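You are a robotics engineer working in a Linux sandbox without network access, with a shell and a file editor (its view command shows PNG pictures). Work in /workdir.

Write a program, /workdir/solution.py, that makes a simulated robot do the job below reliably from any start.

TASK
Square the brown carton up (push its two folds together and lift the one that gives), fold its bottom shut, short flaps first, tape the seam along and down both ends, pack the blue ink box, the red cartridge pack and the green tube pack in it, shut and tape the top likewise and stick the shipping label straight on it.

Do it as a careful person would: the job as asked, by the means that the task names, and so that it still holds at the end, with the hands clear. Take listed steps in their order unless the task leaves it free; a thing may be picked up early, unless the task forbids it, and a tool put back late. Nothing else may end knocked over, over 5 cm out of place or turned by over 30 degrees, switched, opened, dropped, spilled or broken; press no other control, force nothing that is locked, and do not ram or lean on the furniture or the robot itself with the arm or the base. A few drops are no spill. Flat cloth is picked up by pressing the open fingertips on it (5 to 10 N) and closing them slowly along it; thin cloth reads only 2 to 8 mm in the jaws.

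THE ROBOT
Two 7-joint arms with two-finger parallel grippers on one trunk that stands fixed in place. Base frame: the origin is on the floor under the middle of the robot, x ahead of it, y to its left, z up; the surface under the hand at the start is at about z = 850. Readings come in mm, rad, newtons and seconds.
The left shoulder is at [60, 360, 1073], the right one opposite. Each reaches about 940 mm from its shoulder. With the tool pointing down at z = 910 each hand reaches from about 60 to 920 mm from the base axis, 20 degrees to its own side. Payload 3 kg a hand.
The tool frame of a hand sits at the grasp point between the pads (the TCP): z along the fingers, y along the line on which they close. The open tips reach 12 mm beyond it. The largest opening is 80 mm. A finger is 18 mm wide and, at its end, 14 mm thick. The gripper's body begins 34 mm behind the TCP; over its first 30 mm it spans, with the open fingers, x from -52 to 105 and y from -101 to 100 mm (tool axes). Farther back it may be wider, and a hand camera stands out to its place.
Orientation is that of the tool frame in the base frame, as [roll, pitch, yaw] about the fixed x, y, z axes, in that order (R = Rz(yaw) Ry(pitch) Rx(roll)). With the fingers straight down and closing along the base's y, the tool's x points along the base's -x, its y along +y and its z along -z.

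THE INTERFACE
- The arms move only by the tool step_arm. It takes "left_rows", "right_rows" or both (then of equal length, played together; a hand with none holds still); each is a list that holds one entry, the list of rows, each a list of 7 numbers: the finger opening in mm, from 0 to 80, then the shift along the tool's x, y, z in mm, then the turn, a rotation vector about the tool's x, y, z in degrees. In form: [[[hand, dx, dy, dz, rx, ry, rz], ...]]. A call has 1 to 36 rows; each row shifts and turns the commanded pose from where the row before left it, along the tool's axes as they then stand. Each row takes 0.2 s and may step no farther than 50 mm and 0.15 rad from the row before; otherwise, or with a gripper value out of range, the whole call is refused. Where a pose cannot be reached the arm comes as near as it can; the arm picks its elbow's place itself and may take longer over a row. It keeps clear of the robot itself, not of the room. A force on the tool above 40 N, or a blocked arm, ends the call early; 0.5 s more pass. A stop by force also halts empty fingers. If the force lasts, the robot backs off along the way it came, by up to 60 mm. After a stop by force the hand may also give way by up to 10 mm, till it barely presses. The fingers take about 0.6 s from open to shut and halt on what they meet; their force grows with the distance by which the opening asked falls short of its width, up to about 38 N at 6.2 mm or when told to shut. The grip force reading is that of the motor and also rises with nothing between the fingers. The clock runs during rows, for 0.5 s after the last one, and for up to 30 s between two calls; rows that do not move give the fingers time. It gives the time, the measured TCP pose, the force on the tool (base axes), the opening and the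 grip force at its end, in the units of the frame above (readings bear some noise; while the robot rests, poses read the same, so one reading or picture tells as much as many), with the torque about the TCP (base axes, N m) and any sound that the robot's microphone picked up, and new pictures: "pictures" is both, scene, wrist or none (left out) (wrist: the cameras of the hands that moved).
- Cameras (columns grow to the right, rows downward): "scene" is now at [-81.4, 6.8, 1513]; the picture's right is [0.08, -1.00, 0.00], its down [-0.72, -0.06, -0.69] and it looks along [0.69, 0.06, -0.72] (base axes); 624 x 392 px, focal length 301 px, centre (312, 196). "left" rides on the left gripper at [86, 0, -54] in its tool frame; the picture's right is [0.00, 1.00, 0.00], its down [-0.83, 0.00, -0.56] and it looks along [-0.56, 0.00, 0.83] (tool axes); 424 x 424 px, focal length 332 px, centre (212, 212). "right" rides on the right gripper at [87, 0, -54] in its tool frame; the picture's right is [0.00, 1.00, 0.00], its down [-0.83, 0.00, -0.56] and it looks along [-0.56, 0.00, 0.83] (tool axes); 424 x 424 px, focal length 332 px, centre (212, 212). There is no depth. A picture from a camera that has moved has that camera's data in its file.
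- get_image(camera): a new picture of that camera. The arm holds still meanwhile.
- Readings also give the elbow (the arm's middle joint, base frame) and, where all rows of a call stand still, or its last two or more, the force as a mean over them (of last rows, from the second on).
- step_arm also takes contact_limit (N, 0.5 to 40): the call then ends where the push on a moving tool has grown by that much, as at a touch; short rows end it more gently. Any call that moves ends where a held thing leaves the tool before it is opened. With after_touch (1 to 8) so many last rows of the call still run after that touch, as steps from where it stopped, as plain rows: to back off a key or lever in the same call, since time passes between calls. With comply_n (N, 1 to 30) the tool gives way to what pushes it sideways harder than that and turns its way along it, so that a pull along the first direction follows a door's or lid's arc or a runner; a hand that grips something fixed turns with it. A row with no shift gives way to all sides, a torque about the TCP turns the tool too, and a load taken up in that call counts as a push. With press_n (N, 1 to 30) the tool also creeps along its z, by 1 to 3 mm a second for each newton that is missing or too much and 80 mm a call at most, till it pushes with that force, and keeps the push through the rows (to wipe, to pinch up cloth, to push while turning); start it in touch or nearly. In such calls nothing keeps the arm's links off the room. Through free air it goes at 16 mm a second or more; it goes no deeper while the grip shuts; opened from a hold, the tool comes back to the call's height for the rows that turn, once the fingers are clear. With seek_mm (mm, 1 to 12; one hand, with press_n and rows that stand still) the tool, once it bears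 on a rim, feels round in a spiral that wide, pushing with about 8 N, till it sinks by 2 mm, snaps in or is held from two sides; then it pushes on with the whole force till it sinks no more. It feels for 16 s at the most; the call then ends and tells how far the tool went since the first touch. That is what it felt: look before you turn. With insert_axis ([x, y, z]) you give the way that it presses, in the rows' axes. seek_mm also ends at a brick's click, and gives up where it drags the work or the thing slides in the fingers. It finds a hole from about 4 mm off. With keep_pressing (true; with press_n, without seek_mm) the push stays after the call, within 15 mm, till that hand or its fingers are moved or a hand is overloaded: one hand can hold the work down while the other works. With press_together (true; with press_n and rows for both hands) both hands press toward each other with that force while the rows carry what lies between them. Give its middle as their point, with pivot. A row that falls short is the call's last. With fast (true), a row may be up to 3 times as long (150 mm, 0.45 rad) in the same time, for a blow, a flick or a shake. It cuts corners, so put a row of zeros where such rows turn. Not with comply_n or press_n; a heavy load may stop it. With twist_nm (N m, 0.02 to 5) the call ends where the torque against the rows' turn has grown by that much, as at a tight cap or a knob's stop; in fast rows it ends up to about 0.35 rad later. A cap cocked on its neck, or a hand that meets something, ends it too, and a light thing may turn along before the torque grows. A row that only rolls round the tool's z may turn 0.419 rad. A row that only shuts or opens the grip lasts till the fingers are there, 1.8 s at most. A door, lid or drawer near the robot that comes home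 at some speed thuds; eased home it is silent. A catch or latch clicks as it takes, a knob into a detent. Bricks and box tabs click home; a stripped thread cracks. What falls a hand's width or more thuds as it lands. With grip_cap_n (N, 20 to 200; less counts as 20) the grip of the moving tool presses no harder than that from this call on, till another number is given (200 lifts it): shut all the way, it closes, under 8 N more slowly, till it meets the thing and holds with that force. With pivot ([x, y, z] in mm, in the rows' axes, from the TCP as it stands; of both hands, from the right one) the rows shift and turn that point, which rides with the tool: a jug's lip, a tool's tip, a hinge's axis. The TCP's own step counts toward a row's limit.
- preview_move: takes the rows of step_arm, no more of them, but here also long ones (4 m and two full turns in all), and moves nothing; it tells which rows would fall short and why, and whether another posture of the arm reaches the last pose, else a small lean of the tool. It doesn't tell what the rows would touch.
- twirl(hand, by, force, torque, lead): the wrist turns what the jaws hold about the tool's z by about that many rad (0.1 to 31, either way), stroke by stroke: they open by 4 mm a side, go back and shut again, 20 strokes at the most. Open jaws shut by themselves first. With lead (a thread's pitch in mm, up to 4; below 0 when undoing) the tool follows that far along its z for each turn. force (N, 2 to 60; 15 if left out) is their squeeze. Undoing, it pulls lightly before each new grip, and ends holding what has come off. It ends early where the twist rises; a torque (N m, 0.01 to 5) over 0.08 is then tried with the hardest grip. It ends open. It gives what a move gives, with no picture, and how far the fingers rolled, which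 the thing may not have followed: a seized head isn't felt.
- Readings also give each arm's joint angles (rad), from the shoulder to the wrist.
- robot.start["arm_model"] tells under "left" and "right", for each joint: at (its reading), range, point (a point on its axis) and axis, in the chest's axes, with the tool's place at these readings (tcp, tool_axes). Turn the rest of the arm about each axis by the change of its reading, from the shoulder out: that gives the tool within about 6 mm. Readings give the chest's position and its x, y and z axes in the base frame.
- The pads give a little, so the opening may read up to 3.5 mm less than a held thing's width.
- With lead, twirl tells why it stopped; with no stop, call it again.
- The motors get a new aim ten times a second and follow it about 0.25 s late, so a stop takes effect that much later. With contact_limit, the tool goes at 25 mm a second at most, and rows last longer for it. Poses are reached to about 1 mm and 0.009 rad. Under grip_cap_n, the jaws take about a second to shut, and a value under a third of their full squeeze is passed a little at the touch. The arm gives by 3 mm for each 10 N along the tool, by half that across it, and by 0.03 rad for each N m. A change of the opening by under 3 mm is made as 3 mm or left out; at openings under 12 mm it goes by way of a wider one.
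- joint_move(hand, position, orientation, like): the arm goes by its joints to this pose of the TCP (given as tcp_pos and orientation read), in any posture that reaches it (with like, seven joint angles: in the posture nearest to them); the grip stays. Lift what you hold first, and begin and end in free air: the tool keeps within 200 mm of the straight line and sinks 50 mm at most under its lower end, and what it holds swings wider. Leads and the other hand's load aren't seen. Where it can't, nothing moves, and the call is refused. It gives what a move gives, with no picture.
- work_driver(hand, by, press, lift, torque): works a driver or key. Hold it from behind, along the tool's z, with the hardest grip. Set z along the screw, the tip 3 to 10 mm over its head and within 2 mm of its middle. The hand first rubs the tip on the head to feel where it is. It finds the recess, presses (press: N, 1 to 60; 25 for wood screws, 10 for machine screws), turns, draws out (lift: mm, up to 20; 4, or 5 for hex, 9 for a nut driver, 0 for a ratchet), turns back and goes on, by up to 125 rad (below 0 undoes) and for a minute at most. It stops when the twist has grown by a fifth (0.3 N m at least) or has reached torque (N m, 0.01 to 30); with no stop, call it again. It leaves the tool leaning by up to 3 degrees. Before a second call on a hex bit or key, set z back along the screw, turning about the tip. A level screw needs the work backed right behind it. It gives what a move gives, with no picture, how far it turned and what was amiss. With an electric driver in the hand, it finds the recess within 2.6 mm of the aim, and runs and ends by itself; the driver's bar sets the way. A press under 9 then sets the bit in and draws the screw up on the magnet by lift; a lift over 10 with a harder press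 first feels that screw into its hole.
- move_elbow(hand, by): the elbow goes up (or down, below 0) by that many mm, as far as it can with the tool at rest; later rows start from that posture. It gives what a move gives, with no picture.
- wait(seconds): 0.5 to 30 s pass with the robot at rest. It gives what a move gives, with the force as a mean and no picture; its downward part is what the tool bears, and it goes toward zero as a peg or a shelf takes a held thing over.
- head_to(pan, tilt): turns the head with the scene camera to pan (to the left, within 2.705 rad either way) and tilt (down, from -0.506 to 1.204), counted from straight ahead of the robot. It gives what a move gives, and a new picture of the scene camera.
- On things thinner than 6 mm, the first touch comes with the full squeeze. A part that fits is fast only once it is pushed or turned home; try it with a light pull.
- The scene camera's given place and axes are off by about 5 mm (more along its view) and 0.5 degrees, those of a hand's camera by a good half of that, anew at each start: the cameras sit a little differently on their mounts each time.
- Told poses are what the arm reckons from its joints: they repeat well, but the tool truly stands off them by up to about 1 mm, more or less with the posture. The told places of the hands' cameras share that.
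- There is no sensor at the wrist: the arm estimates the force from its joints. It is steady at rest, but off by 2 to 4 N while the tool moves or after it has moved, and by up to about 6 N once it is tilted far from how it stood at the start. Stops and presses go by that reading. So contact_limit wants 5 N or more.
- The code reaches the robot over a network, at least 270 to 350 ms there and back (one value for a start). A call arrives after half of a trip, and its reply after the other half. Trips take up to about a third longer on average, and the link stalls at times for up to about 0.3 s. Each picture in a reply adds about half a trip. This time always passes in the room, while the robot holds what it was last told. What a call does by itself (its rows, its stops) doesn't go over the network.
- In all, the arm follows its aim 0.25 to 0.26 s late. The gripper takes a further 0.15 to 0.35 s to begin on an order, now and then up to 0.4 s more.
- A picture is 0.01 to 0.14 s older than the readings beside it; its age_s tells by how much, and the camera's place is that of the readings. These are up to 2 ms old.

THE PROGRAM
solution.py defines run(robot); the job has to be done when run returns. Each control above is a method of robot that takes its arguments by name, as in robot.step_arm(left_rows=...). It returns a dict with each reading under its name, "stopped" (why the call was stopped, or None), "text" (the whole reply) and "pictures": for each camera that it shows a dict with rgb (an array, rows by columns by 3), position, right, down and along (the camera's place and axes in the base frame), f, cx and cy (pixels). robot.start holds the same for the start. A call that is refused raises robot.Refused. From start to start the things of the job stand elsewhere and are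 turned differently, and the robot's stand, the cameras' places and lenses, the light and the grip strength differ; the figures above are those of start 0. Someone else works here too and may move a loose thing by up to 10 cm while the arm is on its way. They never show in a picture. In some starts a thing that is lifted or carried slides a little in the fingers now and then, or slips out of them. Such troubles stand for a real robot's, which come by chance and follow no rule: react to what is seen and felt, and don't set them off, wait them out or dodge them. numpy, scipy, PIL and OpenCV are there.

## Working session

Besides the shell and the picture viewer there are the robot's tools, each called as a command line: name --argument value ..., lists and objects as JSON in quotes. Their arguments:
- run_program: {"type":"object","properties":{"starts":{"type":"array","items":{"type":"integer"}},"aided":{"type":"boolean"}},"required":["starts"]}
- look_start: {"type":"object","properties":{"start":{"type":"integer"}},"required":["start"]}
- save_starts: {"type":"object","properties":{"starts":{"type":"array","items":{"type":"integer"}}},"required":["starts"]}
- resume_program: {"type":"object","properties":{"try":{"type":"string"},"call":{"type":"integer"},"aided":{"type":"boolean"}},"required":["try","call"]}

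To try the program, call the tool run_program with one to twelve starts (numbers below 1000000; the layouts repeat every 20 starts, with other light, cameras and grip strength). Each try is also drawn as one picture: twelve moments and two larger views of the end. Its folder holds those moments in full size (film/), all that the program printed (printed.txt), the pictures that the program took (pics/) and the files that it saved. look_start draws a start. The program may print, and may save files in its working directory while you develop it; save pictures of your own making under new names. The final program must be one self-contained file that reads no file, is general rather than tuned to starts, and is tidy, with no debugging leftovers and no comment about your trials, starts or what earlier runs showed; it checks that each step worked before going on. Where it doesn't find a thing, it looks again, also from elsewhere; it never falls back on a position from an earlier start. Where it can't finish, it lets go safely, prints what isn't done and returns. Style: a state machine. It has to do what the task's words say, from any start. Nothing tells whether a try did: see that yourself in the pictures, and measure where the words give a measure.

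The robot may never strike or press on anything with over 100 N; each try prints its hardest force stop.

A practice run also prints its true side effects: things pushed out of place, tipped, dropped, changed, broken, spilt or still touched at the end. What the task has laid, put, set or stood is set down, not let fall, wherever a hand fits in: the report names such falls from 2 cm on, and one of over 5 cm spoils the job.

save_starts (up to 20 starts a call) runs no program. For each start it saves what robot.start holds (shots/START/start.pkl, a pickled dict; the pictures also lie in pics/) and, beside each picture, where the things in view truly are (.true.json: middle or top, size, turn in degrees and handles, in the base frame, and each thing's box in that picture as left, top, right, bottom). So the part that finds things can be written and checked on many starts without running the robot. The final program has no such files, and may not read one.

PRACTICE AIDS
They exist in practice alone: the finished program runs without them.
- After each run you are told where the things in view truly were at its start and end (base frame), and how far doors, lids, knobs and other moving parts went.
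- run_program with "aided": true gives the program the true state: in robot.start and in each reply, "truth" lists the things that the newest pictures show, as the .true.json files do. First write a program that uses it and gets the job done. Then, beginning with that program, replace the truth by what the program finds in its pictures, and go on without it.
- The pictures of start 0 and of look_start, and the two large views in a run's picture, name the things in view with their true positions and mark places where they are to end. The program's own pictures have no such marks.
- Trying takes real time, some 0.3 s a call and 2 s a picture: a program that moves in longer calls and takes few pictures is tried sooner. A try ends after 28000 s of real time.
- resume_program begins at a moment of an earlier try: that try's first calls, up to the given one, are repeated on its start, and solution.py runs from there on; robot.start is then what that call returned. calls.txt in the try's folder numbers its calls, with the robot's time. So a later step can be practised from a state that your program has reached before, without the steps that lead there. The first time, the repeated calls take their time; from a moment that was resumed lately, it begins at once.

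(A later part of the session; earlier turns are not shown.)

```bash
cd /workdir && wc -l dev/p_*.py solution.py
```

```text
   215 dev/p_arm.py
   139 dev/p_geo.py
   515 dev/p_job.py
   121 dev/p_moves.py
   158 dev/p_plan.py
    63 dev/p_things.py
   177 dev/p_vis.py
  1500 solution.py
  2888 total
```

```bash
cd /workdir && sed -n 1,420p dev/p_job.py
```

```text
# --------------------------------------------------------------------------- the job

class Job:
    """A state machine: each state is a method that does one step, checks it and names the next state."""

    def __init__(self, robot):
        self.arms = Arms(robot)
        self.cameras = Cameras(self.arms)
        self.bench = Bench()
        self.rim = RIM_BOTTOM
        self.unpacked = list(PACKS)
        self.taped = False
        self.grip = self.gun_home = self.gun_rest = self.pack_rest = self.pinch = None
        self.retry, self.setbacks = self.look_around, 0
        self.undone = ["square the carton up", "shut and tape its bottom", *(f"pack the {name}" for name in PACKS),
                       "shut and tape its top", "stick the label on"]

    # ---- looking

    def survey(self, *needed):
        """Find the things on the table with the arms out of the way; turn the head for what is missing."""
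        self.arms.park()
        missing = set(self.bench.things)
        for pan, tilt in ((0.0, 0.8), (0.4, 0.85), (-0.4, 0.85), (0.0, 0.6)):
            self.arms.call("head_to", pan=pan, tilt=tilt)
            view = self.cameras.look("scene")
            if self.bench.table is None:
                self.bench.table = view.table()
            for name in sorted(missing):
                pose = view.find(self.bench.things[name].shape, self.bench.things[name].yaws)
                if pose is not None:
                    x, y, yaw = spot(pose)
                    self.bench.where[name] = on_table(x, y, wrap(yaw, 180) if name == CARTON else yaw)
                    missing.remove(name)
            if not missing & set(needed):
                return
        raise Trouble("not found: " + ", ".join(sorted(missing & set(needed))))

    def sight(self, name, stance, least=0.6, forms=()):
        """Measure a thing's pose with the hand cameras, from a stance that follows it if it has moved.

        Of several forms that it may have, the one that fits best is kept.
        """
        forms = forms or [self.bench.things[name]]
        for _ in range(4):
            guess = self.bench.where[name]
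            self.arms.travel({hand: [leaned(hand, guess @ pose, pose[2, 3] - 40)] for hand, pose in stance.items()}, 80)
            views = [self.cameras.look(hand) for hand in stance]
            fits = [(form, [(view, view.fit(form.shape, guess, 16)) for view in views]) for form in forms]
            form, seen = max(fits, key=lambda f: sum(view.score(f[0].shape, pose) for view, pose in f[1]))
            self.matches = [view.match(form.shape, pose) for view, pose in seen]    # DBG
            if min(view.match(form.shape, pose) for view, pose in seen) < least:
                self.survey(name)
                continue
            pose = blend(seen[0][1], seen[-1][1], 0.5)
            self.bench.things[name], self.bench.where[name] = form, pose
            if close(pose, guess, 30, 15):
                return pose
        raise Trouble(f"the {name} does not show clearly")

    def sight_lying_carton(self):
        return self.sight(CARTON, hands_looking(190, 150, 4, -15), forms=LYING_CARTONS)

    def sight_carton(self, *forms, hands=HANDS):
        yaw = spot(self.bench.where[CARTON])[2]
        stance = hands_looking(200, self.rim + 175, 10)
        return self.sight(CARTON, {hand: rz(np.clip(yaw, -20, 20) - yaw) @ stance[hand] for hand in hands}, forms=forms)

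    # ---- squaring up

    def look_around(self):
        self.survey(*THINGS)
        return self.make_room

    def make_room(self):
        """Slide the flat carton under the fingertips till both folds are free."""
        for _ in range(3):
            start = self.sight_lying_carton()
            goal = place_for_squaring(self.bench)
            if close(start, goal, 1, 1) or self.bench.things[CARTON] is not LYING_CARTONS[0]:
                break

            def resting(height):
                return hands_looking(105, height + 12, 0)

            self.arms.travel(paths(start, [resting(120), resting(22)]), 16)
            self.arms.move(paths(start, [resting(5.5)]), 2)
            self.arms.move(paths(goal, [resting(5.5)]), 8, settle=1)
            self.arms.move(paths(goal, [resting(20), resting(60)]), 10)
        return self.square_up

    def square_up(self):
        """Push the folds together, lift the upper one, stand the tube up and bend it past square."""
        flat = self.sight_lying_carton()
        ajar = self.bench.things[CARTON].angle
        stand = place_for_standing(self.bench)

        def play(keys, count):
            keys = [key for pair in zip(keys, keys[1:]) for key in steps(*pair, count)]
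            self.arms.move({hand: [blend(flat, stand, share) @ hands_at_folds(lift, max(angle, ajar), *rest)[hand]
                                   for share, lift, angle, *rest in keys] for hand in HANDS}, settle=1)

        self.arms.travel(paths(flat, [hands_at_folds(lift, ajar, squeeze=-8) for lift in (110, 55)]), 16)
        self.arms.move(paths(flat, [hands_at_folds(0, ajar, squeeze=-7)]), 5, contact_limit=15)
        self.arms.move(paths(flat, [hands_at_folds(0, ajar)]), 3)
        play(OPENING_KEYS, 5)
        view = self.cameras.look(RIGHT)
        log('   NOTE opened', [int(view.score(form.shape, flat) / 1000) for form in LYING_CARTONS])    # DBG
        if max(LYING_CARTONS, key=lambda form: view.score(form.shape, flat)).angle < 20:
            raise Trouble("the fold has not come up")
        play(STANDING_KEYS, 10)
        self.arms.move({hand: [at(0, 20 * SIDE[hand], 170) @ self.arms.aim[hand]] for hand in HANDS})
        self.bench.things[CARTON] = carton_thing(RIM_BOTTOM)
        self.bench.where[CARTON] = stand @ STOOD_UP
        return self.done(self.set_for_taping)

    def set_for_taping(self):
        """Lift the carton between both hands to where it can be shut and taped."""
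        start = self.sight_carton()
        goal = place_for_taping(self.bench, self.rim)
        if not close(start, goal, 1, 1):
            self.arms.travel(paths(start, [hands_at_flanks(self.rim, 125, 155), hands_at_flanks(self.rim, 110)]), 80)
            self.arms.move(paths(start, [hands_at_flanks(self.rim, 90), hands_at_flanks(self.rim, 76)]), 4)
            self.arms.move({hand: [blend(start, goal, share) @ hands_at_flanks(self.rim, 76, 3)[hand]
                                   for share in np.linspace(0, 1, 14)] for hand in HANDS}, 15)
            self.arms.move(paths(goal, [hands_at_flanks(self.rim, 76), hands_at_flanks(self.rim, 90)]), 4)
            self.arms.move(paths(goal, [hands_at_flanks(self.rim, 130, 155)]))
            self.bench.where[CARTON] = goal
        return self.fold_short_flaps

    # ---- shutting and taping

    def creases(self):
        return self.bench.where[CARTON] @ at(z=self.rim)

    def work(self, stances, step=40.0, **options):
        self.arms.move(paths(self.creases(), stances), step, **options)

    def fold_short_flaps(self):
        """Fold both short flaps in; the left hand stays on them.

        The fingers stroke down each flap as it folds, which keeps the light carton from sliding away.
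        """
        self.arms.park()
        self.sight_carton()
        self.arms.travel(paths(self.creases(), [{**at_far_flap(128, 124, 12), **at_near_flap(138, 104)}]))
        self.work([{**at_far_flap(128, 72, 12), **at_near_flap(138, 72)}], 15)
        self.work([{**at_far_flap(*on_flap(END, np.interp(share, (0, 0.4, 1), (72, 60, 66)), 90 * share), 12 - 12 * share),
                    **at_near_flap(*on_flap(END, max(58, 72 - 40 * share), min(112 * share, 93), 5 - 3.4 * share))}
                   for share in np.linspace(0, 1, 18)], 7)
        self.work([at_near_flap(65, 19), at_near_flap(135, 49), at_near_flap(135, 74, -170)])
        return self.fold_long_flaps

    def fold_long_flaps(self):
        """Fold the right long flap and then the left one; the left hand stays on the seam."""
        for hand in (RIGHT, LEFT):
            self.arms.rise([hand], TABLE + self.rim + 120, 25)
            self.work([at_long_flap(hand, 130, 110), at_long_flap(hand, 125, 75)], opening=80)
            self.work([at_long_flap(hand, *on_flap(FLANK, np.interp(angle, (-12, 57), (72, 50)), angle))
                       for angle in range(-18, 91, 6)] + [at_long_flap(hand, 26.6, -1)], 7)
            self.retry = self.inspect_seam
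        self.work([at_long_flap(LEFT, 28, 15), at_long_flap(LEFT, 60, 70), astride_seam(45, 85)], 25, opening=50)
        self.work([astride_seam(42, 50)] + [astride_seam(*on_flap(FLANK, 52, angle)) for angle in steps(42, 90, 8)]
                  + [astride_seam(25, -1), astride_seam(25, -3.5)], 7)
        self.work([at_long_flap(RIGHT, 26.6, 15), at_long_flap(RIGHT, 70, 50)], 20)
        self.sight(CARTON, {RIGHT: hands_looking(220, self.rim + 110, 15, 20)[RIGHT]}, 0.5, [carton_thing(self.rim, 90, 90)])
        raised_edge = block((-20, 100), (25,), (22, 40))
        if self.cameras.latest[RIGHT].share("card", [raised_edge], self.creases()) > 0.5:
            raise Trouble("the long flaps are not down")
        return self.take_gun

    def grasp_gun(self, grip):
        self.grip = grip
        handle = leaned(RIGHT, self.bench.where[GUN] @ grip)
        self.arms.move({RIGHT: [handle @ at(z=-36)]}, opening=50)
        self.arms.feel(RIGHT, handle, 3)
        self.arms.grip(RIGHT, 0)
        if not self.holds_gun():
            raise Trouble("the tape gun's handle is not in the fingers")

    def slide_gun(self, place):
        self.grasp_gun(SHALLOW_GRIP)
        self.arms.move({RIGHT: [leaned(RIGHT, place @ self.grip)]}, 5, settle=1)
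        self.arms.grip(RIGHT, 50)
        self.bench.where[GUN] = place
        return self.sight(GUN, ABOVE_GUN)

    def pick_gun(self):
        """Take the gun well down its handle; where the hand cannot get at that, slide the gun aside first."""
        self.arms.park([RIGHT])
        home = gun = self.sight(GUN, ABOVE_GUN)
        place = place_for_gun(self.bench, home)
        if not close(place, home, 1, 1):
            gun = self.slide_gun(place)
        self.grasp_gun(DEEP_GRIP)
        if self.gun_rest is None:
            self.gun_home, self.gun_rest = home, gun
        self.arms.move({RIGHT: [drawn_in(RIGHT, at(z=height) @ gun @ self.grip) for height in (4, 12, 26, 45, 100)]}, 25)

    def holds_gun(self):
        return 17 < self.arms.gap(RIGHT) < 36

    def gauge_gun(self):
        """See whether the handle has slid in the fingers, and allow for that."""
        rear, front = placed(inv(self.arms.pose(RIGHT)), self.cameras.look(RIGHT).bar(22))
        slope = (front[2] - rear[2]) / (rear[0] - front[0])
        grip = at(*GUN_GRIP) @ DOWN @ ry(-0.4 - bearing((1, slope))) @ at(z=-11.8 - rear[2] - slope * rear[0])
        log('   NOTE gun', self.arms.reading['right_gripper_force'], gun_truth(), placed(inv(grip), ROLLER) - placed(inv(self.grip), ROLLER))    # DBG
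        if np.linalg.norm(placed(inv(grip), ROLLER) - placed(inv(self.grip), ROLLER)) > 7:
            self.grip = grip

    def take_gun(self):
        self.pick_gun()
        self.work([GUN_LEVEL, {RIGHT: gun_at(100, 45, 0, -170) @ self.grip}], 30, settle=2)
        self.gauge_gun()
        if apart(self.grip, DOWN)[1] > 9:
            raise Trouble("the tape gun has turned in the fingers")
        if self.arms.aim[LEFT][2, 3] > TABLE + self.rim + 30:
            raise Trouble("the seam is no longer held")
        return self.tape

    def roll(self, keys, step=5.0):
        """Take the roller through places, each given as along, height and tilt."""
        way = [key for a, b in zip(keys, keys[1:]) for key in steps(a, b, 1 + int(abs(a[2] - b[2]) // 4))]
        self.work([{RIGHT: gun_at(*key) @ self.grip} for key in [keys[0]] + way], step, settle=1)
        if self.arms.gap(RIGHT) > 25:
            raise Trouble("the tape gun has caught on something")

    def bear(self, *tries):
        """Try ways of pressing the roller on, each harder than the last, till the tape is heard to run."""
        rips = self.arms.heard.count("rip")
        for keys in tries:
            self.roll(keys, 30)
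            if self.arms.heard.count("rip") > rips:
                self.borne += f'{np.array(keys[-1][:2])}'    # DBG
                return keys[-1]
        raise Trouble("the tape does not take hold")

    def dab(self, clear, height, tilt):
        """Press the tape onto an end wall; briskly, since the handle slowly gives way in the fingers."""
        self.roll([(clear, height + 5, tilt)], 8)
        return self.bear(*([(clear, height + 5, tilt)] * 2 + [(clear - np.sign(clear) * depth, height, tilt)]
                           for depth in (13, 19, 25, 30)))

    def tape(self):
        """Run the gun up the far end, along the seam and down the near end, and cut the tape off there."""
        self.borne = ''    # DBG
        self.roll([(142, 35, 12), (138, -38, 20)], 25)
        self.dab(131, -44, 20)
        self.arms.heard = ""
        self.roll([(131, -38, 20)], 8)
        self.dab(131, -14, 20)
        self.roll([(129, -6, 20), (128, 16, 14), (112, 24, 10), (98, 21, 8)], 8)
        top = self.bear(*([(98, height, 8)] for height in np.arange(19.5, 4, -1.5)))[1] - 1.5
        self.roll([(98, top, 8), (10, top, 5)])
        self.arms.rise([LEFT], TABLE + self.rim + 40, 10)
        self.work([astride_seam(40, 50, -100), astride_seam(150, 60, -100), at_long_flap(LEFT, 100, 50, -10, 55),
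                   at_long_flap(LEFT, 58, 15, -10, 55)], 25)
        self.work([at_long_flap(LEFT, 58, -4, -10, 55)], 3, opening=80)
        self.roll([(10, top, 5), (-40, top, -20), (-103, top - 2, -46), (-107, top + 8, -48), (-124, top + 8, -51),
                   (-135, 4, -54)])
        self.dab(-133, -17, -54)
        self.roll([(-133, -18, -54)], 8)
        near, low, _ = self.dab(-133, -44, -54)
        log('   NOTE heard', self.borne, self.arms.heard.count('rip'), self.arms.heard.count('snap'))    # DBG
        whole, self.arms.heard = "snap" not in self.arms.heard, ""
        for tilt in range(-46, -33, 2):
            self.roll([(near, low, tilt)] * 2)
            if "snap" in self.arms.heard:
                self.taped = whole
                break
        log('   NOTE cut', tilt, self.arms.heard)    # DBG
        self.roll([(-145, low, tilt)])
        self.roll([(-145, low, tilt), (-150, 60, -15)], 25)
        return self.return_gun

    def lay_gun_down(self):
        self.work([GUN_LEVEL], 30, settle=2)
        self.gauge_gun()
        rest = self.gun_rest @ self.grip
        self.arms.move({RIGHT: [drawn_in(RIGHT, at(z=height) @ rest) for height in (110, 25)]}, 30)
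        self.arms.move({RIGHT: [rest]}, 4, settle=1)
        self.arms.grip(RIGHT, 50)
        self.bench.where[GUN], self.gun_rest = self.gun_rest, None
        if not close(self.bench.where[GUN] @ GUN_MIDDLE, self.gun_home @ GUN_MIDDLE, 22, 12):
            self.sight(GUN, ABOVE_GUN)
            self.slide_gun(self.gun_home)

    def return_gun(self):
        self.lay_gun_down()
        self.arms.park()
        return self.inspect_seam

    def inspect_seam(self):
        """The flaps must stay down by themselves, with tape all along the seam."""
        self.sight_carton(carton_thing(self.rim, 90, 90))
        covered = self.cameras.latest[RIGHT].share("tape", [block((-104, 104), (-10, 10), (HALF_BOARD,))], self.creases())
        self.arms.travel(paths(self.bench.where[CARTON] @ rz(-50), [hands_looking(200, self.rim + 90, -5)]))    # DBG
        snap('ends', LEFT, RIGHT, 'scene')    # DBG
        self.arms.travel(paths(self.bench.where[CARTON], [hands_looking(200, self.rim + 175, 10)]))    # DBG
        taped, self.taped = self.taped, False
        if not taped or covered < 0.9:
            return self.again(self.fold_long_flaps, "the seam is not taped")
        return self.done(self.turn_over if self.rim == RIM_BOTTOM else self.peel_label)

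    # ---- packing

    def turn_over(self):
        start = self.sight_carton()
        goal = place_for_packing(self.bench)

        def play(keys, count, step=40.0):
            keys = [key for pair in zip(keys, keys[1:]) for key in steps(*pair, count)]
            self.arms.move({hand: [blend(start, goal, key[0]) @ hands_turning(*key[1:])[hand] for key in keys]
                            for hand in HANDS}, step)

        self.arms.travel(paths(start, [hands_turning(115, 150, 0, 45), hands_turning(90, 0, 0, 45)]), 80)
        self.arms.move(paths(start, [hands_turning(74, 0, 0, 45)]), 3)
        play([(0, 74, 0, 0, 45), (0, 74, 117, 0, 60), (1, 74, 117, 60, 90), (1, 74, 117, 120, 90),
              (1, 74, 117, 180, 112), (1, 74, 8, 180, 112)], 11)
        play([(1, 74, 8, 180, 112), (1, 74, -3, 180, 112), (1, 90, -3, 180, 112), (1, 120, 150, 180, 112)], 4)
        self.rim = RIM_TOP
        self.bench.things[CARTON], self.bench.where[CARTON] = carton_thing(RIM_TOP), goal
        self.retry = self.spread_flaps
        self.arms.park()
        return self.spread_flaps

    def spread_flaps(self):
        """Bend the long flaps outward, out of the packing hand's way."""
        self.sight_carton()
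        self.work([within_long_flaps(90, 130), within_long_flaps(62, 100)])
        self.work([within_long_flaps(62, 60)]
                  + [within_long_flaps(*on_flap(FLANK, 60, -angle, -HALF_BOARD)) for angle in range(0, 73, 6)], 8)
        self.work([within_long_flaps(115, 50), within_long_flaps(115, 130)], 20)
        self.bench.things[CARTON] = SPREAD_CARTON
        self.sight_carton()
        self.arms.park()
        return self.take_pack

    def take_pack(self):
        self.retry = self.look_inside
        name = self.unpacked[0]
        _, width, height = PACKS[name]
        place = self.bench.where[name]
        grip = on_pack(name, self.sight(name, {LEFT: inv(place) @ at(z=95) @ on_pack(name, place) @ ry(-8)}, 0.1))
        opening = cheapest((width + 22, width + 14, width + 8), lambda gap: -gap,
                           lambda gap: self.bench.crowding(hand_points(grip, gap), 6, name))
        self.arms.travel({LEFT: [at(z=45) @ grip]}, opening)
        self.arms.feel(LEFT, grip, 7)
        self.arms.grip(LEFT, 0)
        if not height - 4 < self.arms.gap(LEFT) < width + 3:
            raise Trouble(f"the {name} is not in the fingers")
        self.pack_rest = self.arms.aim[LEFT]
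        self.arms.move({LEFT: [drawn_in(LEFT, at(z=lift) @ self.pack_rest) for lift in (10, 30, 230)]})
        return self.stow_pack

    def stow_pack(self):
        """The blue box goes across the far end, the red pack in the middle and the green one on that."""
        name = self.unpacked[0]
        along, height, roll = {BLUE: (16, 56, 14), RED: (0, 42, 0), GREEN: (0, 66, 0)}[name]
        self.sight_carton(hands=[RIGHT])
        self.arms.park([RIGHT])
        self.arms.travel(paths(self.creases(), [in_carton(along, 260, roll)]))
        self.arms.feel(LEFT, self.creases() @ in_carton(along, height, roll)[LEFT], 95 - height)
        self.arms.grip(LEFT, self.arms.gap(LEFT) + 11)
        self.pack_rest = None
        if name == BLUE:
            self.work([in_carton(along, 85, roll), in_carton(-along, 85, -roll)], 10)
            self.arms.grip(LEFT, 0)
            self.work([in_carton(-along, 48, -roll), in_carton(0, 45)], 6)
            for opening in (20, 35, 50, 65, 80):
                self.work([in_carton(0, 45)], opening=opening)
        self.work([in_carton(0, 260)], 15)
        return self.look_inside

    def look_inside(self):
        name = self.unpacked[0]
        self.arms.travel(paths(self.creases(), [in_carton(0, 260)]), 80)
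        inside_of_carton = block((-END, END), (-FLANK, FLANK), (40,))
        if self.cameras.look(LEFT).share(THINGS[name].shape[0][0], [inside_of_carton], self.bench.where[CARTON]) < 0.04:
            return self.take_pack
        self.unpacked.pop(0)
        del self.bench.things[name], self.bench.where[name]
        return self.done(self.take_pack if self.unpacked else self.raise_flaps)

    def raise_flaps(self):
        """Bend the long flaps back till they stand nearly upright by themselves."""
        self.arms.park()
        self.sight_carton()
        self.work([outside_long_flaps(175, 110), outside_long_flaps(150, 38)])
        self.work([outside_long_flaps(*on_flap(FLANK, 50, angle)) for angle in range(-51, -8, 6)], 7)
        self.work([outside_long_flaps(100, 60), outside_long_flaps(150, 120)], 20)
        self.bench.things[CARTON] = carton_thing(RIM_TOP, -9)
        return self.set_for_taping

    # ---- the label

    def peel_label(self):
        """Lift the label's free end with the lower finger, pinch it and peel the label off its feeder."""
        self.sight_carton()
        self.arms.park([LEFT])
        place = self.bench.where[LABEL]
        x, y, _ = spot(place)
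        view = on_table(x, y, bearing((x - 60, y + 360))) @ at(z=205) @ DOWN
        label = self.sight(LABEL, {RIGHT: inv(place) @ view}, 0.5)
        self.pinch, at_feeder, at_carton = grip_on_label(self.arms, label, self.creases())
        log('  label grip', self.pinch, np.round(at_feeder, 2).tolist(), np.round(at_carton, 2).tolist())    # DBG

        def way(*keys):
            return [label @ peeling_label(*key, self.pinch) for key in keys]

        self.arms.rise([RIGHT], 1130)
        self.arms.swing(RIGHT, *way((-52, 160)), at_feeder)
        self.arms.travel({RIGHT: way((-52, 160), (-52, 100), (-52, 63))}, 40)
        self.arms.move({RIGHT: way((-52, 63), (-19, 61), (-19, 75))}, 5, settle=2)
        self.arms.grip(RIGHT, 0)
        self.arms.move({RIGHT: way((-14, 96), (8, 140))}, 4)
        self.arms.move({RIGHT: way((8, 200))}, 10, settle=2)
        if not self.cameras.look(RIGHT).paper_in_pads():
            raise Trouble("the label is not in the fingers")
```

```bash
cd /workdir && sed -n 420,520p dev/p_job.py && cat dev/p_arm.py
```

```text
            raise Trouble("the label is not in the fingers")
        self.retry = self.press_label
        self.arms.swing(RIGHT, self.creases() @ laying_label(65, 200, self.pinch), at_carton)
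        return self.stick_label

    def stick_label(self):
        """Set the hanging edge on the carton and lay the label down from it.

        The left hand pins it there while the right one draws its finger off the glue.
        """
        def way(*keys):
            return [{RIGHT: laying_label(*key, self.pinch)} for key in keys]

        self.arms.travel(paths(self.creases(), [at_long_flap(LEFT, 130, 70, 67, 55)]), 50)
        self.arms.travel(paths(self.creases(), way((65, 200), (60, 130))))
        self.work(way((59, 85)), 15)
        self.work(way(*((angle, 75) for angle in (59, 59, 59, 52, 45, 38, 30, 22, 15, 8, 2))), 4)
        self.work([at_long_flap(LEFT, -20, 20, 67, 55)], 20)
        self.work([at_long_flap(LEFT, -20, -1.5, 67, 55)], 3, settle=3)
        laid, normal = laying_label(2, 75, self.pinch), np.array([sin(45), 0, cos(45)])
        self.work([{RIGHT: at(*8 * normal) @ laid}], 3, opening=16, settle=4)
        self.work([{RIGHT: at(*up * normal) @ laid @ at(z=-back)} for up, back in ((5, 12), (2, 30), (2, 60))], 3)
        self.work([at_long_flap(LEFT, -20, 20, 67, 55), at_long_flap(LEFT, 130, 70, 67, 55)], 15)
        self.arms.park()
        return self.press_label

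    def press_label(self):
        """See that the label lies straight in its place, and press it on all along."""
        def way(along, *heights):
            return [{RIGHT: LABEL_PLACE @ at(along, 0, height + 12) @ DOWN} for height in heights]

        self.arms.travel(paths(self.creases(), way(0, 130)), 80)
        snap('label4', RIGHT)    # DBG
        if self.cameras.look(RIGHT).share("card", [block((-50, 50), (-33, 33), (0,))], self.creases() @ LABEL_PLACE) > 0.3:
            return self.again(self.peel_label, "the label is not in its place")
        for along in (38, 0, -38):
            self.work(way(along, 25), opening=24)
            self.work(way(along, 0, 0, 25), 4)
        self.arms.park()
        return self.done(None)

    # ---- going on, trying again and giving up

    def done(self, state):
        """One part of the job is done; the next begins with that state."""
        self.undone.pop(0)
        self.retry, self.setbacks = state, 0
        return state

    def again(self, state, why):
        print(f"Could not yet {self.undone[0]}: {why}.")
        log('AGAIN', why)    # DBG
        self.setbacks += 1
        return state if self.setbacks <= 4 else self.give_up

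    def let_go(self):
        """Put back what is in the fingers, and take both hands clear."""
        if self.gun_rest is not None and self.holds_gun():
            along = placed(inv(self.creases()) @ self.arms.aim[RIGHT] @ inv(self.grip), ROLLER)[0]
            self.arms.move({RIGHT: [drawn_in(RIGHT, at(np.sign(along) * 20, 0, 110) @ self.arms.aim[RIGHT])]}, 15)
            self.lay_gun_down()
        if self.pack_rest is not None and self.arms.gap(LEFT) > 20:
            self.arms.rise([LEFT], 1110, 15)
            self.arms.travel({LEFT: [at(z=25) @ self.pack_rest]})
            self.arms.move({LEFT: [at(z=3) @ self.pack_rest]}, 4, settle=1)
            self.arms.grip(LEFT, self.arms.gap(LEFT) + 10)
        self.pack_rest = None
        self.arms.park()

    def recover(self):
        self.let_go()
        self.survey()
        if self.gun_rest is not None:
            self.pick_gun()
            self.lay_gun_down()
            self.arms.park()
        return self.retry

    def give_up(self):
        try:
            self.let_go()
        except Trouble as trouble:
            print(f"Could not take the hands clear: {trouble}.")

    def run(self, state):
        while state:
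            try:
                state = state()
            except Trouble as trouble:
                state = self.again(self.recover, trouble)
        print("Not done: " + ", ".join(self.undone) + "." if self.undone else "The job is done.")


def run(robot):
    job = Job(robot)
    job.run(job.look_around)
# --------------------------------------------------------------------------- arms

DOWN = lean(0, 0)
FRONT_EDGE, BACK_EDGE = at(-9, 0, -12), at(9, 0, -12)    # from an edge of the fingertips to the TCP
PARKED = {hand: at(420, 430 * SIDE[hand], 1200) @ DOWN for hand in HANDS}
ARM_LENGTH = 706.0
OVERHEAD = 1100.0    # a hand at this height passes over the carton
REST_JOINTS = [0.0, 0.0, 0.0, 2.0, 0.0, 1.3, 0.0]
HAND_BODY = np.vstack([cloud((-20, 20), (-102, 102), (-110, -34)), cloud((-52, -28), (-17, 17), (-80, -45)),
                       cloud((72, 105), (-15, 15), (-82, -50)), cloud((-44, 44), (-44, 44), (-250, -110))])


def hand_points(pose, opening=80.0):
    """Points all over a hand, for judging the room it needs."""
    fingers = [cloud((-9, 9), (side * opening / 2, side * (opening / 2 + thickness)), depth)
               for side in (1, -1) for thickness, depth in ((14, (-8, 12)), (24, (-34, -24)))]
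    return placed(pose, np.vstack([HAND_BODY] + fingers))


def to_wrist(hand, pose):
    """From the shoulder to the wrist."""
    return placed(pose, (0, 0, -207)) - (60, 360 * SIDE[hand], 1073)


def strain(hand, pose):
    """By how much a pose puts the wrist uncomfortably near to or far from the shoulder."""
    reach = np.linalg.norm(to_wrist(hand, pose))
    return max(0.0, 305 - reach, reach - 740)


def stretch(hand, pose):
    """How long the arm has to be for a pose; its last joint sits 88 mm to the side of the wrist."""
    arm = to_wrist(hand, pose) @ pose[:3, :3]
    return np.hypot(np.hypot(*arm[:2]) - 88, arm[2])


def drawn_in(hand, pose, most=ARM_LENGTH):
    """The pose, shifted level toward the shoulder as far as the arm needs."""
    while stretch(hand, pose) > most:
        pose = at(*-0.003 * to_wrist(hand, pose)[:2]) @ pose
    return pose


def leaned(hand, pose, pivot=0.0):
    """The pose, tilted toward the shoulder as far as the arm needs, about a point that far below it."""
    hinge = at(*pose[:3, 3]) @ at(z=-pivot) @ rz(bearing(to_wrist(hand, pose)))
    poses = [hinge @ ry(-tilt) @ inv(hinge) @ pose for tilt in range(35)]
    return next((pose for pose in poses if stretch(hand, pose) <= ARM_LENGTH), poses[-1])


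def twist(hand, pose):
    """How far the wrist of a hand that points down is turned from the middle of its range."""
    return wrap(bearing(-pose[:3, 0]) - bearing(to_wrist(hand, pose)) + 45 * SIDE[hand])


def halfway(hand, start, end):
    """A pose between two others, by way of which the wrist does not run into its stop."""
    middle = blend(start, end, 0.5)
    astray = abs(wrap(twist(hand, middle) - (twist(hand, start) + twist(hand, end)) / 2)) > 90
    if astray and max(start[2, 2], end[2, 2]) < -0.7:
        return at(*middle[:3, 3]) @ lean(bearing(middle[:3, 0]), 0)
    return middle


def cramp(hand, pose):
    """A folded arm cannot point its hand straight away from the shoulder: by how much it comes too near to that."""
    arm = to_wrist(hand, pose)
    return max(0.0, 30 - np.degrees(np.arccos(arm @ pose[:3, 2] / np.linalg.norm(arm))))


class Arms:
    """Moves the hands through lists of poses, and keeps the latest readings."""

    def __init__(self, robot):
        self.robot = robot
        self.reading = robot.start
        self.aim = {hand: self.pose(hand) for hand in HANDS}
        self.opening = {hand: 80.0 for hand in HANDS}
        self.heard = ""

    def pose(self, hand):
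        pose = at(*self.reading[hand + "_tcp_pos"])
        pose[:3, :3] = Rotation.from_euler("xyz", self.reading[hand + "_orientation"]).as_matrix()
        return pose

    def gap(self, hand):
        return self.reading[hand + "_finger_gap"]

    def call(self, control, **arguments):
        try:
            reply = getattr(self.robot, control)(**arguments)
        except self.robot.Refused as refusal:
            raise Trouble(f"{control} was refused: {refusal}") from refusal
        if "left_tcp_pos" in reply:
            self.reading = reply
        self.heard += " ".join(line for line in reply["text"].splitlines() if line.startswith("heard"))
        return reply

    def rows(self, paths, step, turn):
        poses = {hand: [self.aim[hand]] for hand in paths}
        for index in range(max(map(len, paths.values()))):
            legs = {hand: (poses[hand][-1], path[min(index, len(path) - 1)]) for hand, path in paths.items()}
            count = max(1, int(np.ceil(np.max([np.divide(apart(*leg), (step, turn)) for leg in legs.values()]))))
            for hand, leg in legs.items():
                most = max(ARM_LENGTH, *(stretch(hand, pose) + 1 for pose in leg))
                poses[hand] += [drawn_in(hand, blend(*leg, share), most) for share in steps(0, 1, count)]
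        return {hand: [[self.opening[hand], *map(float, (inv(a) @ b)[:3, 3]), *map(float, turn_between(a, b))]
                       for a, b in zip(way, way[1:])] for hand, way in poses.items()}

    def move(self, paths, step=40.0, opening=None, settle=0, **options):
        """Play a path for each given hand, in step with one another, at so many mm a row."""
        if opening is not None:
            self.opening.update({hand: float(np.clip(opening, 0, 80)) for hand in paths})
        rows = self.rows({hand: path + path[-1:] * settle for hand, path in paths.items()}, step, 8.0)
        for first in range(0, max(map(len, rows.values())), 36):
            reply = self.call("step_arm", **{hand + "_rows": [rows[hand][first:first + 36]] for hand in rows}, **options)
            if reply["stopped"] or "short by" in reply["text"]:
                self.aim.update({hand: self.pose(hand) for hand in paths})
                raise Trouble(reply["stopped"]) if reply["stopped"] else OutOfReach("a pose is out of reach")
        self.aim.update({hand: path[-1] for hand, path in paths.items()})

    def travel(self, goals, opening=None):
        """Go up, across and down to the start of each path, then along it; allow for what a hand is off by."""
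        ways = {}
        for hand, path in goals.items():
            start, end = self.aim[hand], path[0]
            height = max(end[2, 3], OVERHEAD if apart(start, end)[1] > 45 else min(start[2, 3], OVERHEAD))
            start, end = raised(start, height), raised(end, height)
            ways[hand] = [drawn_in(hand, pose) for pose in (start, halfway(hand, start, end), end)] + path
        self.move(ways, opening=opening, settle=2)
        for hand in goals:
            self.aim[hand] = at(*0.7 * (self.pose(hand) - self.aim[hand])[:3, 3].clip(-3, 3)) @ self.aim[hand]

    def feel(self, hand, pose, slack):
        """Go gently toward a pose; a touch within so many mm of it counts as being there."""
        try:
            self.move({hand: [pose]}, 5, settle=1, contact_limit=10)
        except Trouble:
            if not close(self.aim[hand], pose, slack, 5):
                raise

    def grip(self, hand, opening):
        self.move({hand: [self.aim[hand]]}, opening=opening, settle=1)

    def rise(self, hands, height, step=40.0):
        """Go straight up to at least that height."""
        paths = {hand: [drawn_in(hand, raised(self.aim[hand], height))]
                 for hand in hands if self.aim[hand][2, 3] < height - 1}
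        if paths:
            self.move(paths, step)

    def swing(self, hand, pose, joints=REST_JOINTS):
        """Go by the joints to a pose in free air, in the posture nearest to the given one."""
        reply = self.call("joint_move", hand=hand, position=pose[:3, 3].tolist(), like=list(map(float, joints)),
                          orientation=Rotation.from_matrix(pose[:3, :3]).as_euler("xyz").tolist())
        self.aim[hand] = self.pose(hand)
        if reply["stopped"]:
            raise Trouble(reply["stopped"])

    def posture(self, hand, pose, joints):
        """Joint angles near the given ones that reach the pose, and their least distance from a stop."""
        model = self.robot.start["arm_model"][hand]
        low, high = np.transpose(model["range"])
        chest = at(*self.reading["chest position"])
        tool = at(*model["tcp"])
        tool[:3, :3] = np.transpose(model["tool_axes"])
        for _ in range(40):
            link, points, axes = chest, [], []
            for point, axis, angle in zip(model["point"], model["axis"], np.subtract(joints, model["at"])):
                points.append(placed(link, point))
                axes.append(link[:3, :3] @ axis)
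                hinge = at(*point)
                hinge[:3, :3] = cv2.Rodrigues(np.multiply(axis, angle))[0]
                link = link @ hinge @ at(*np.negative(point))
            now = link @ tool
            miss = np.append((pose - now)[:3, 3] / 300, now[:3, :3] @ np.radians(turn_between(now, pose)))
            room = np.minimum(joints - low, high - joints)
            if np.linalg.norm(miss) < 0.003:
                return joints, room.min()
            jacobian = np.vstack([np.cross(axes, now[:3, 3] - points).T / 300, np.transpose(axes)])
            ease = np.clip(room / 0.4, 0.05, 1.0)
            change = ease * (jacobian.T @ np.linalg.solve((jacobian * ease) @ jacobian.T + 0.001 * np.eye(6), miss))
            joints = np.clip(joints + change * min(1.0, 0.3 / np.abs(change).max()), low, high)
        return joints, -1.0

    def park(self, hands=HANDS):
        for hand in hands:
            with contextlib.suppress(OutOfReach):
                self.rise([hand], 1150)
        for hand in hands:
            if not close(self.aim[hand], PARKED[hand], 5, 2):
                self.swing(hand, PARKED[hand])


class Cameras:
    """Takes pictures, and learns each camera's colour cast and offset from them."""

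    def __init__(self, arms):
        self.arms = arms
        self.casts = {camera: [] for camera in (*HANDS, "scene")}
        self.offsets = {camera: [] for camera in self.casts}
        self.latest = {}

    def look(self, camera):
        picture = self.arms.call("get_image", camera=camera)["pictures"][camera]
        casts, offsets = self.casts[camera], self.offsets[camera]
        plain = View(picture)
        cast = plain.cast()
        offset = plain.offset() if camera in HANDS and self.arms.gap(camera) > 79.5 else None
        casts += [] if cast is None else [cast]
        offsets += [] if offset is None else [offset]
        self.latest[camera] = View(picture, np.median(casts or [(0, 0)], axis=0), np.median(offsets or [(0, 0, 0)], axis=0))
        return self.latest[camera]
```

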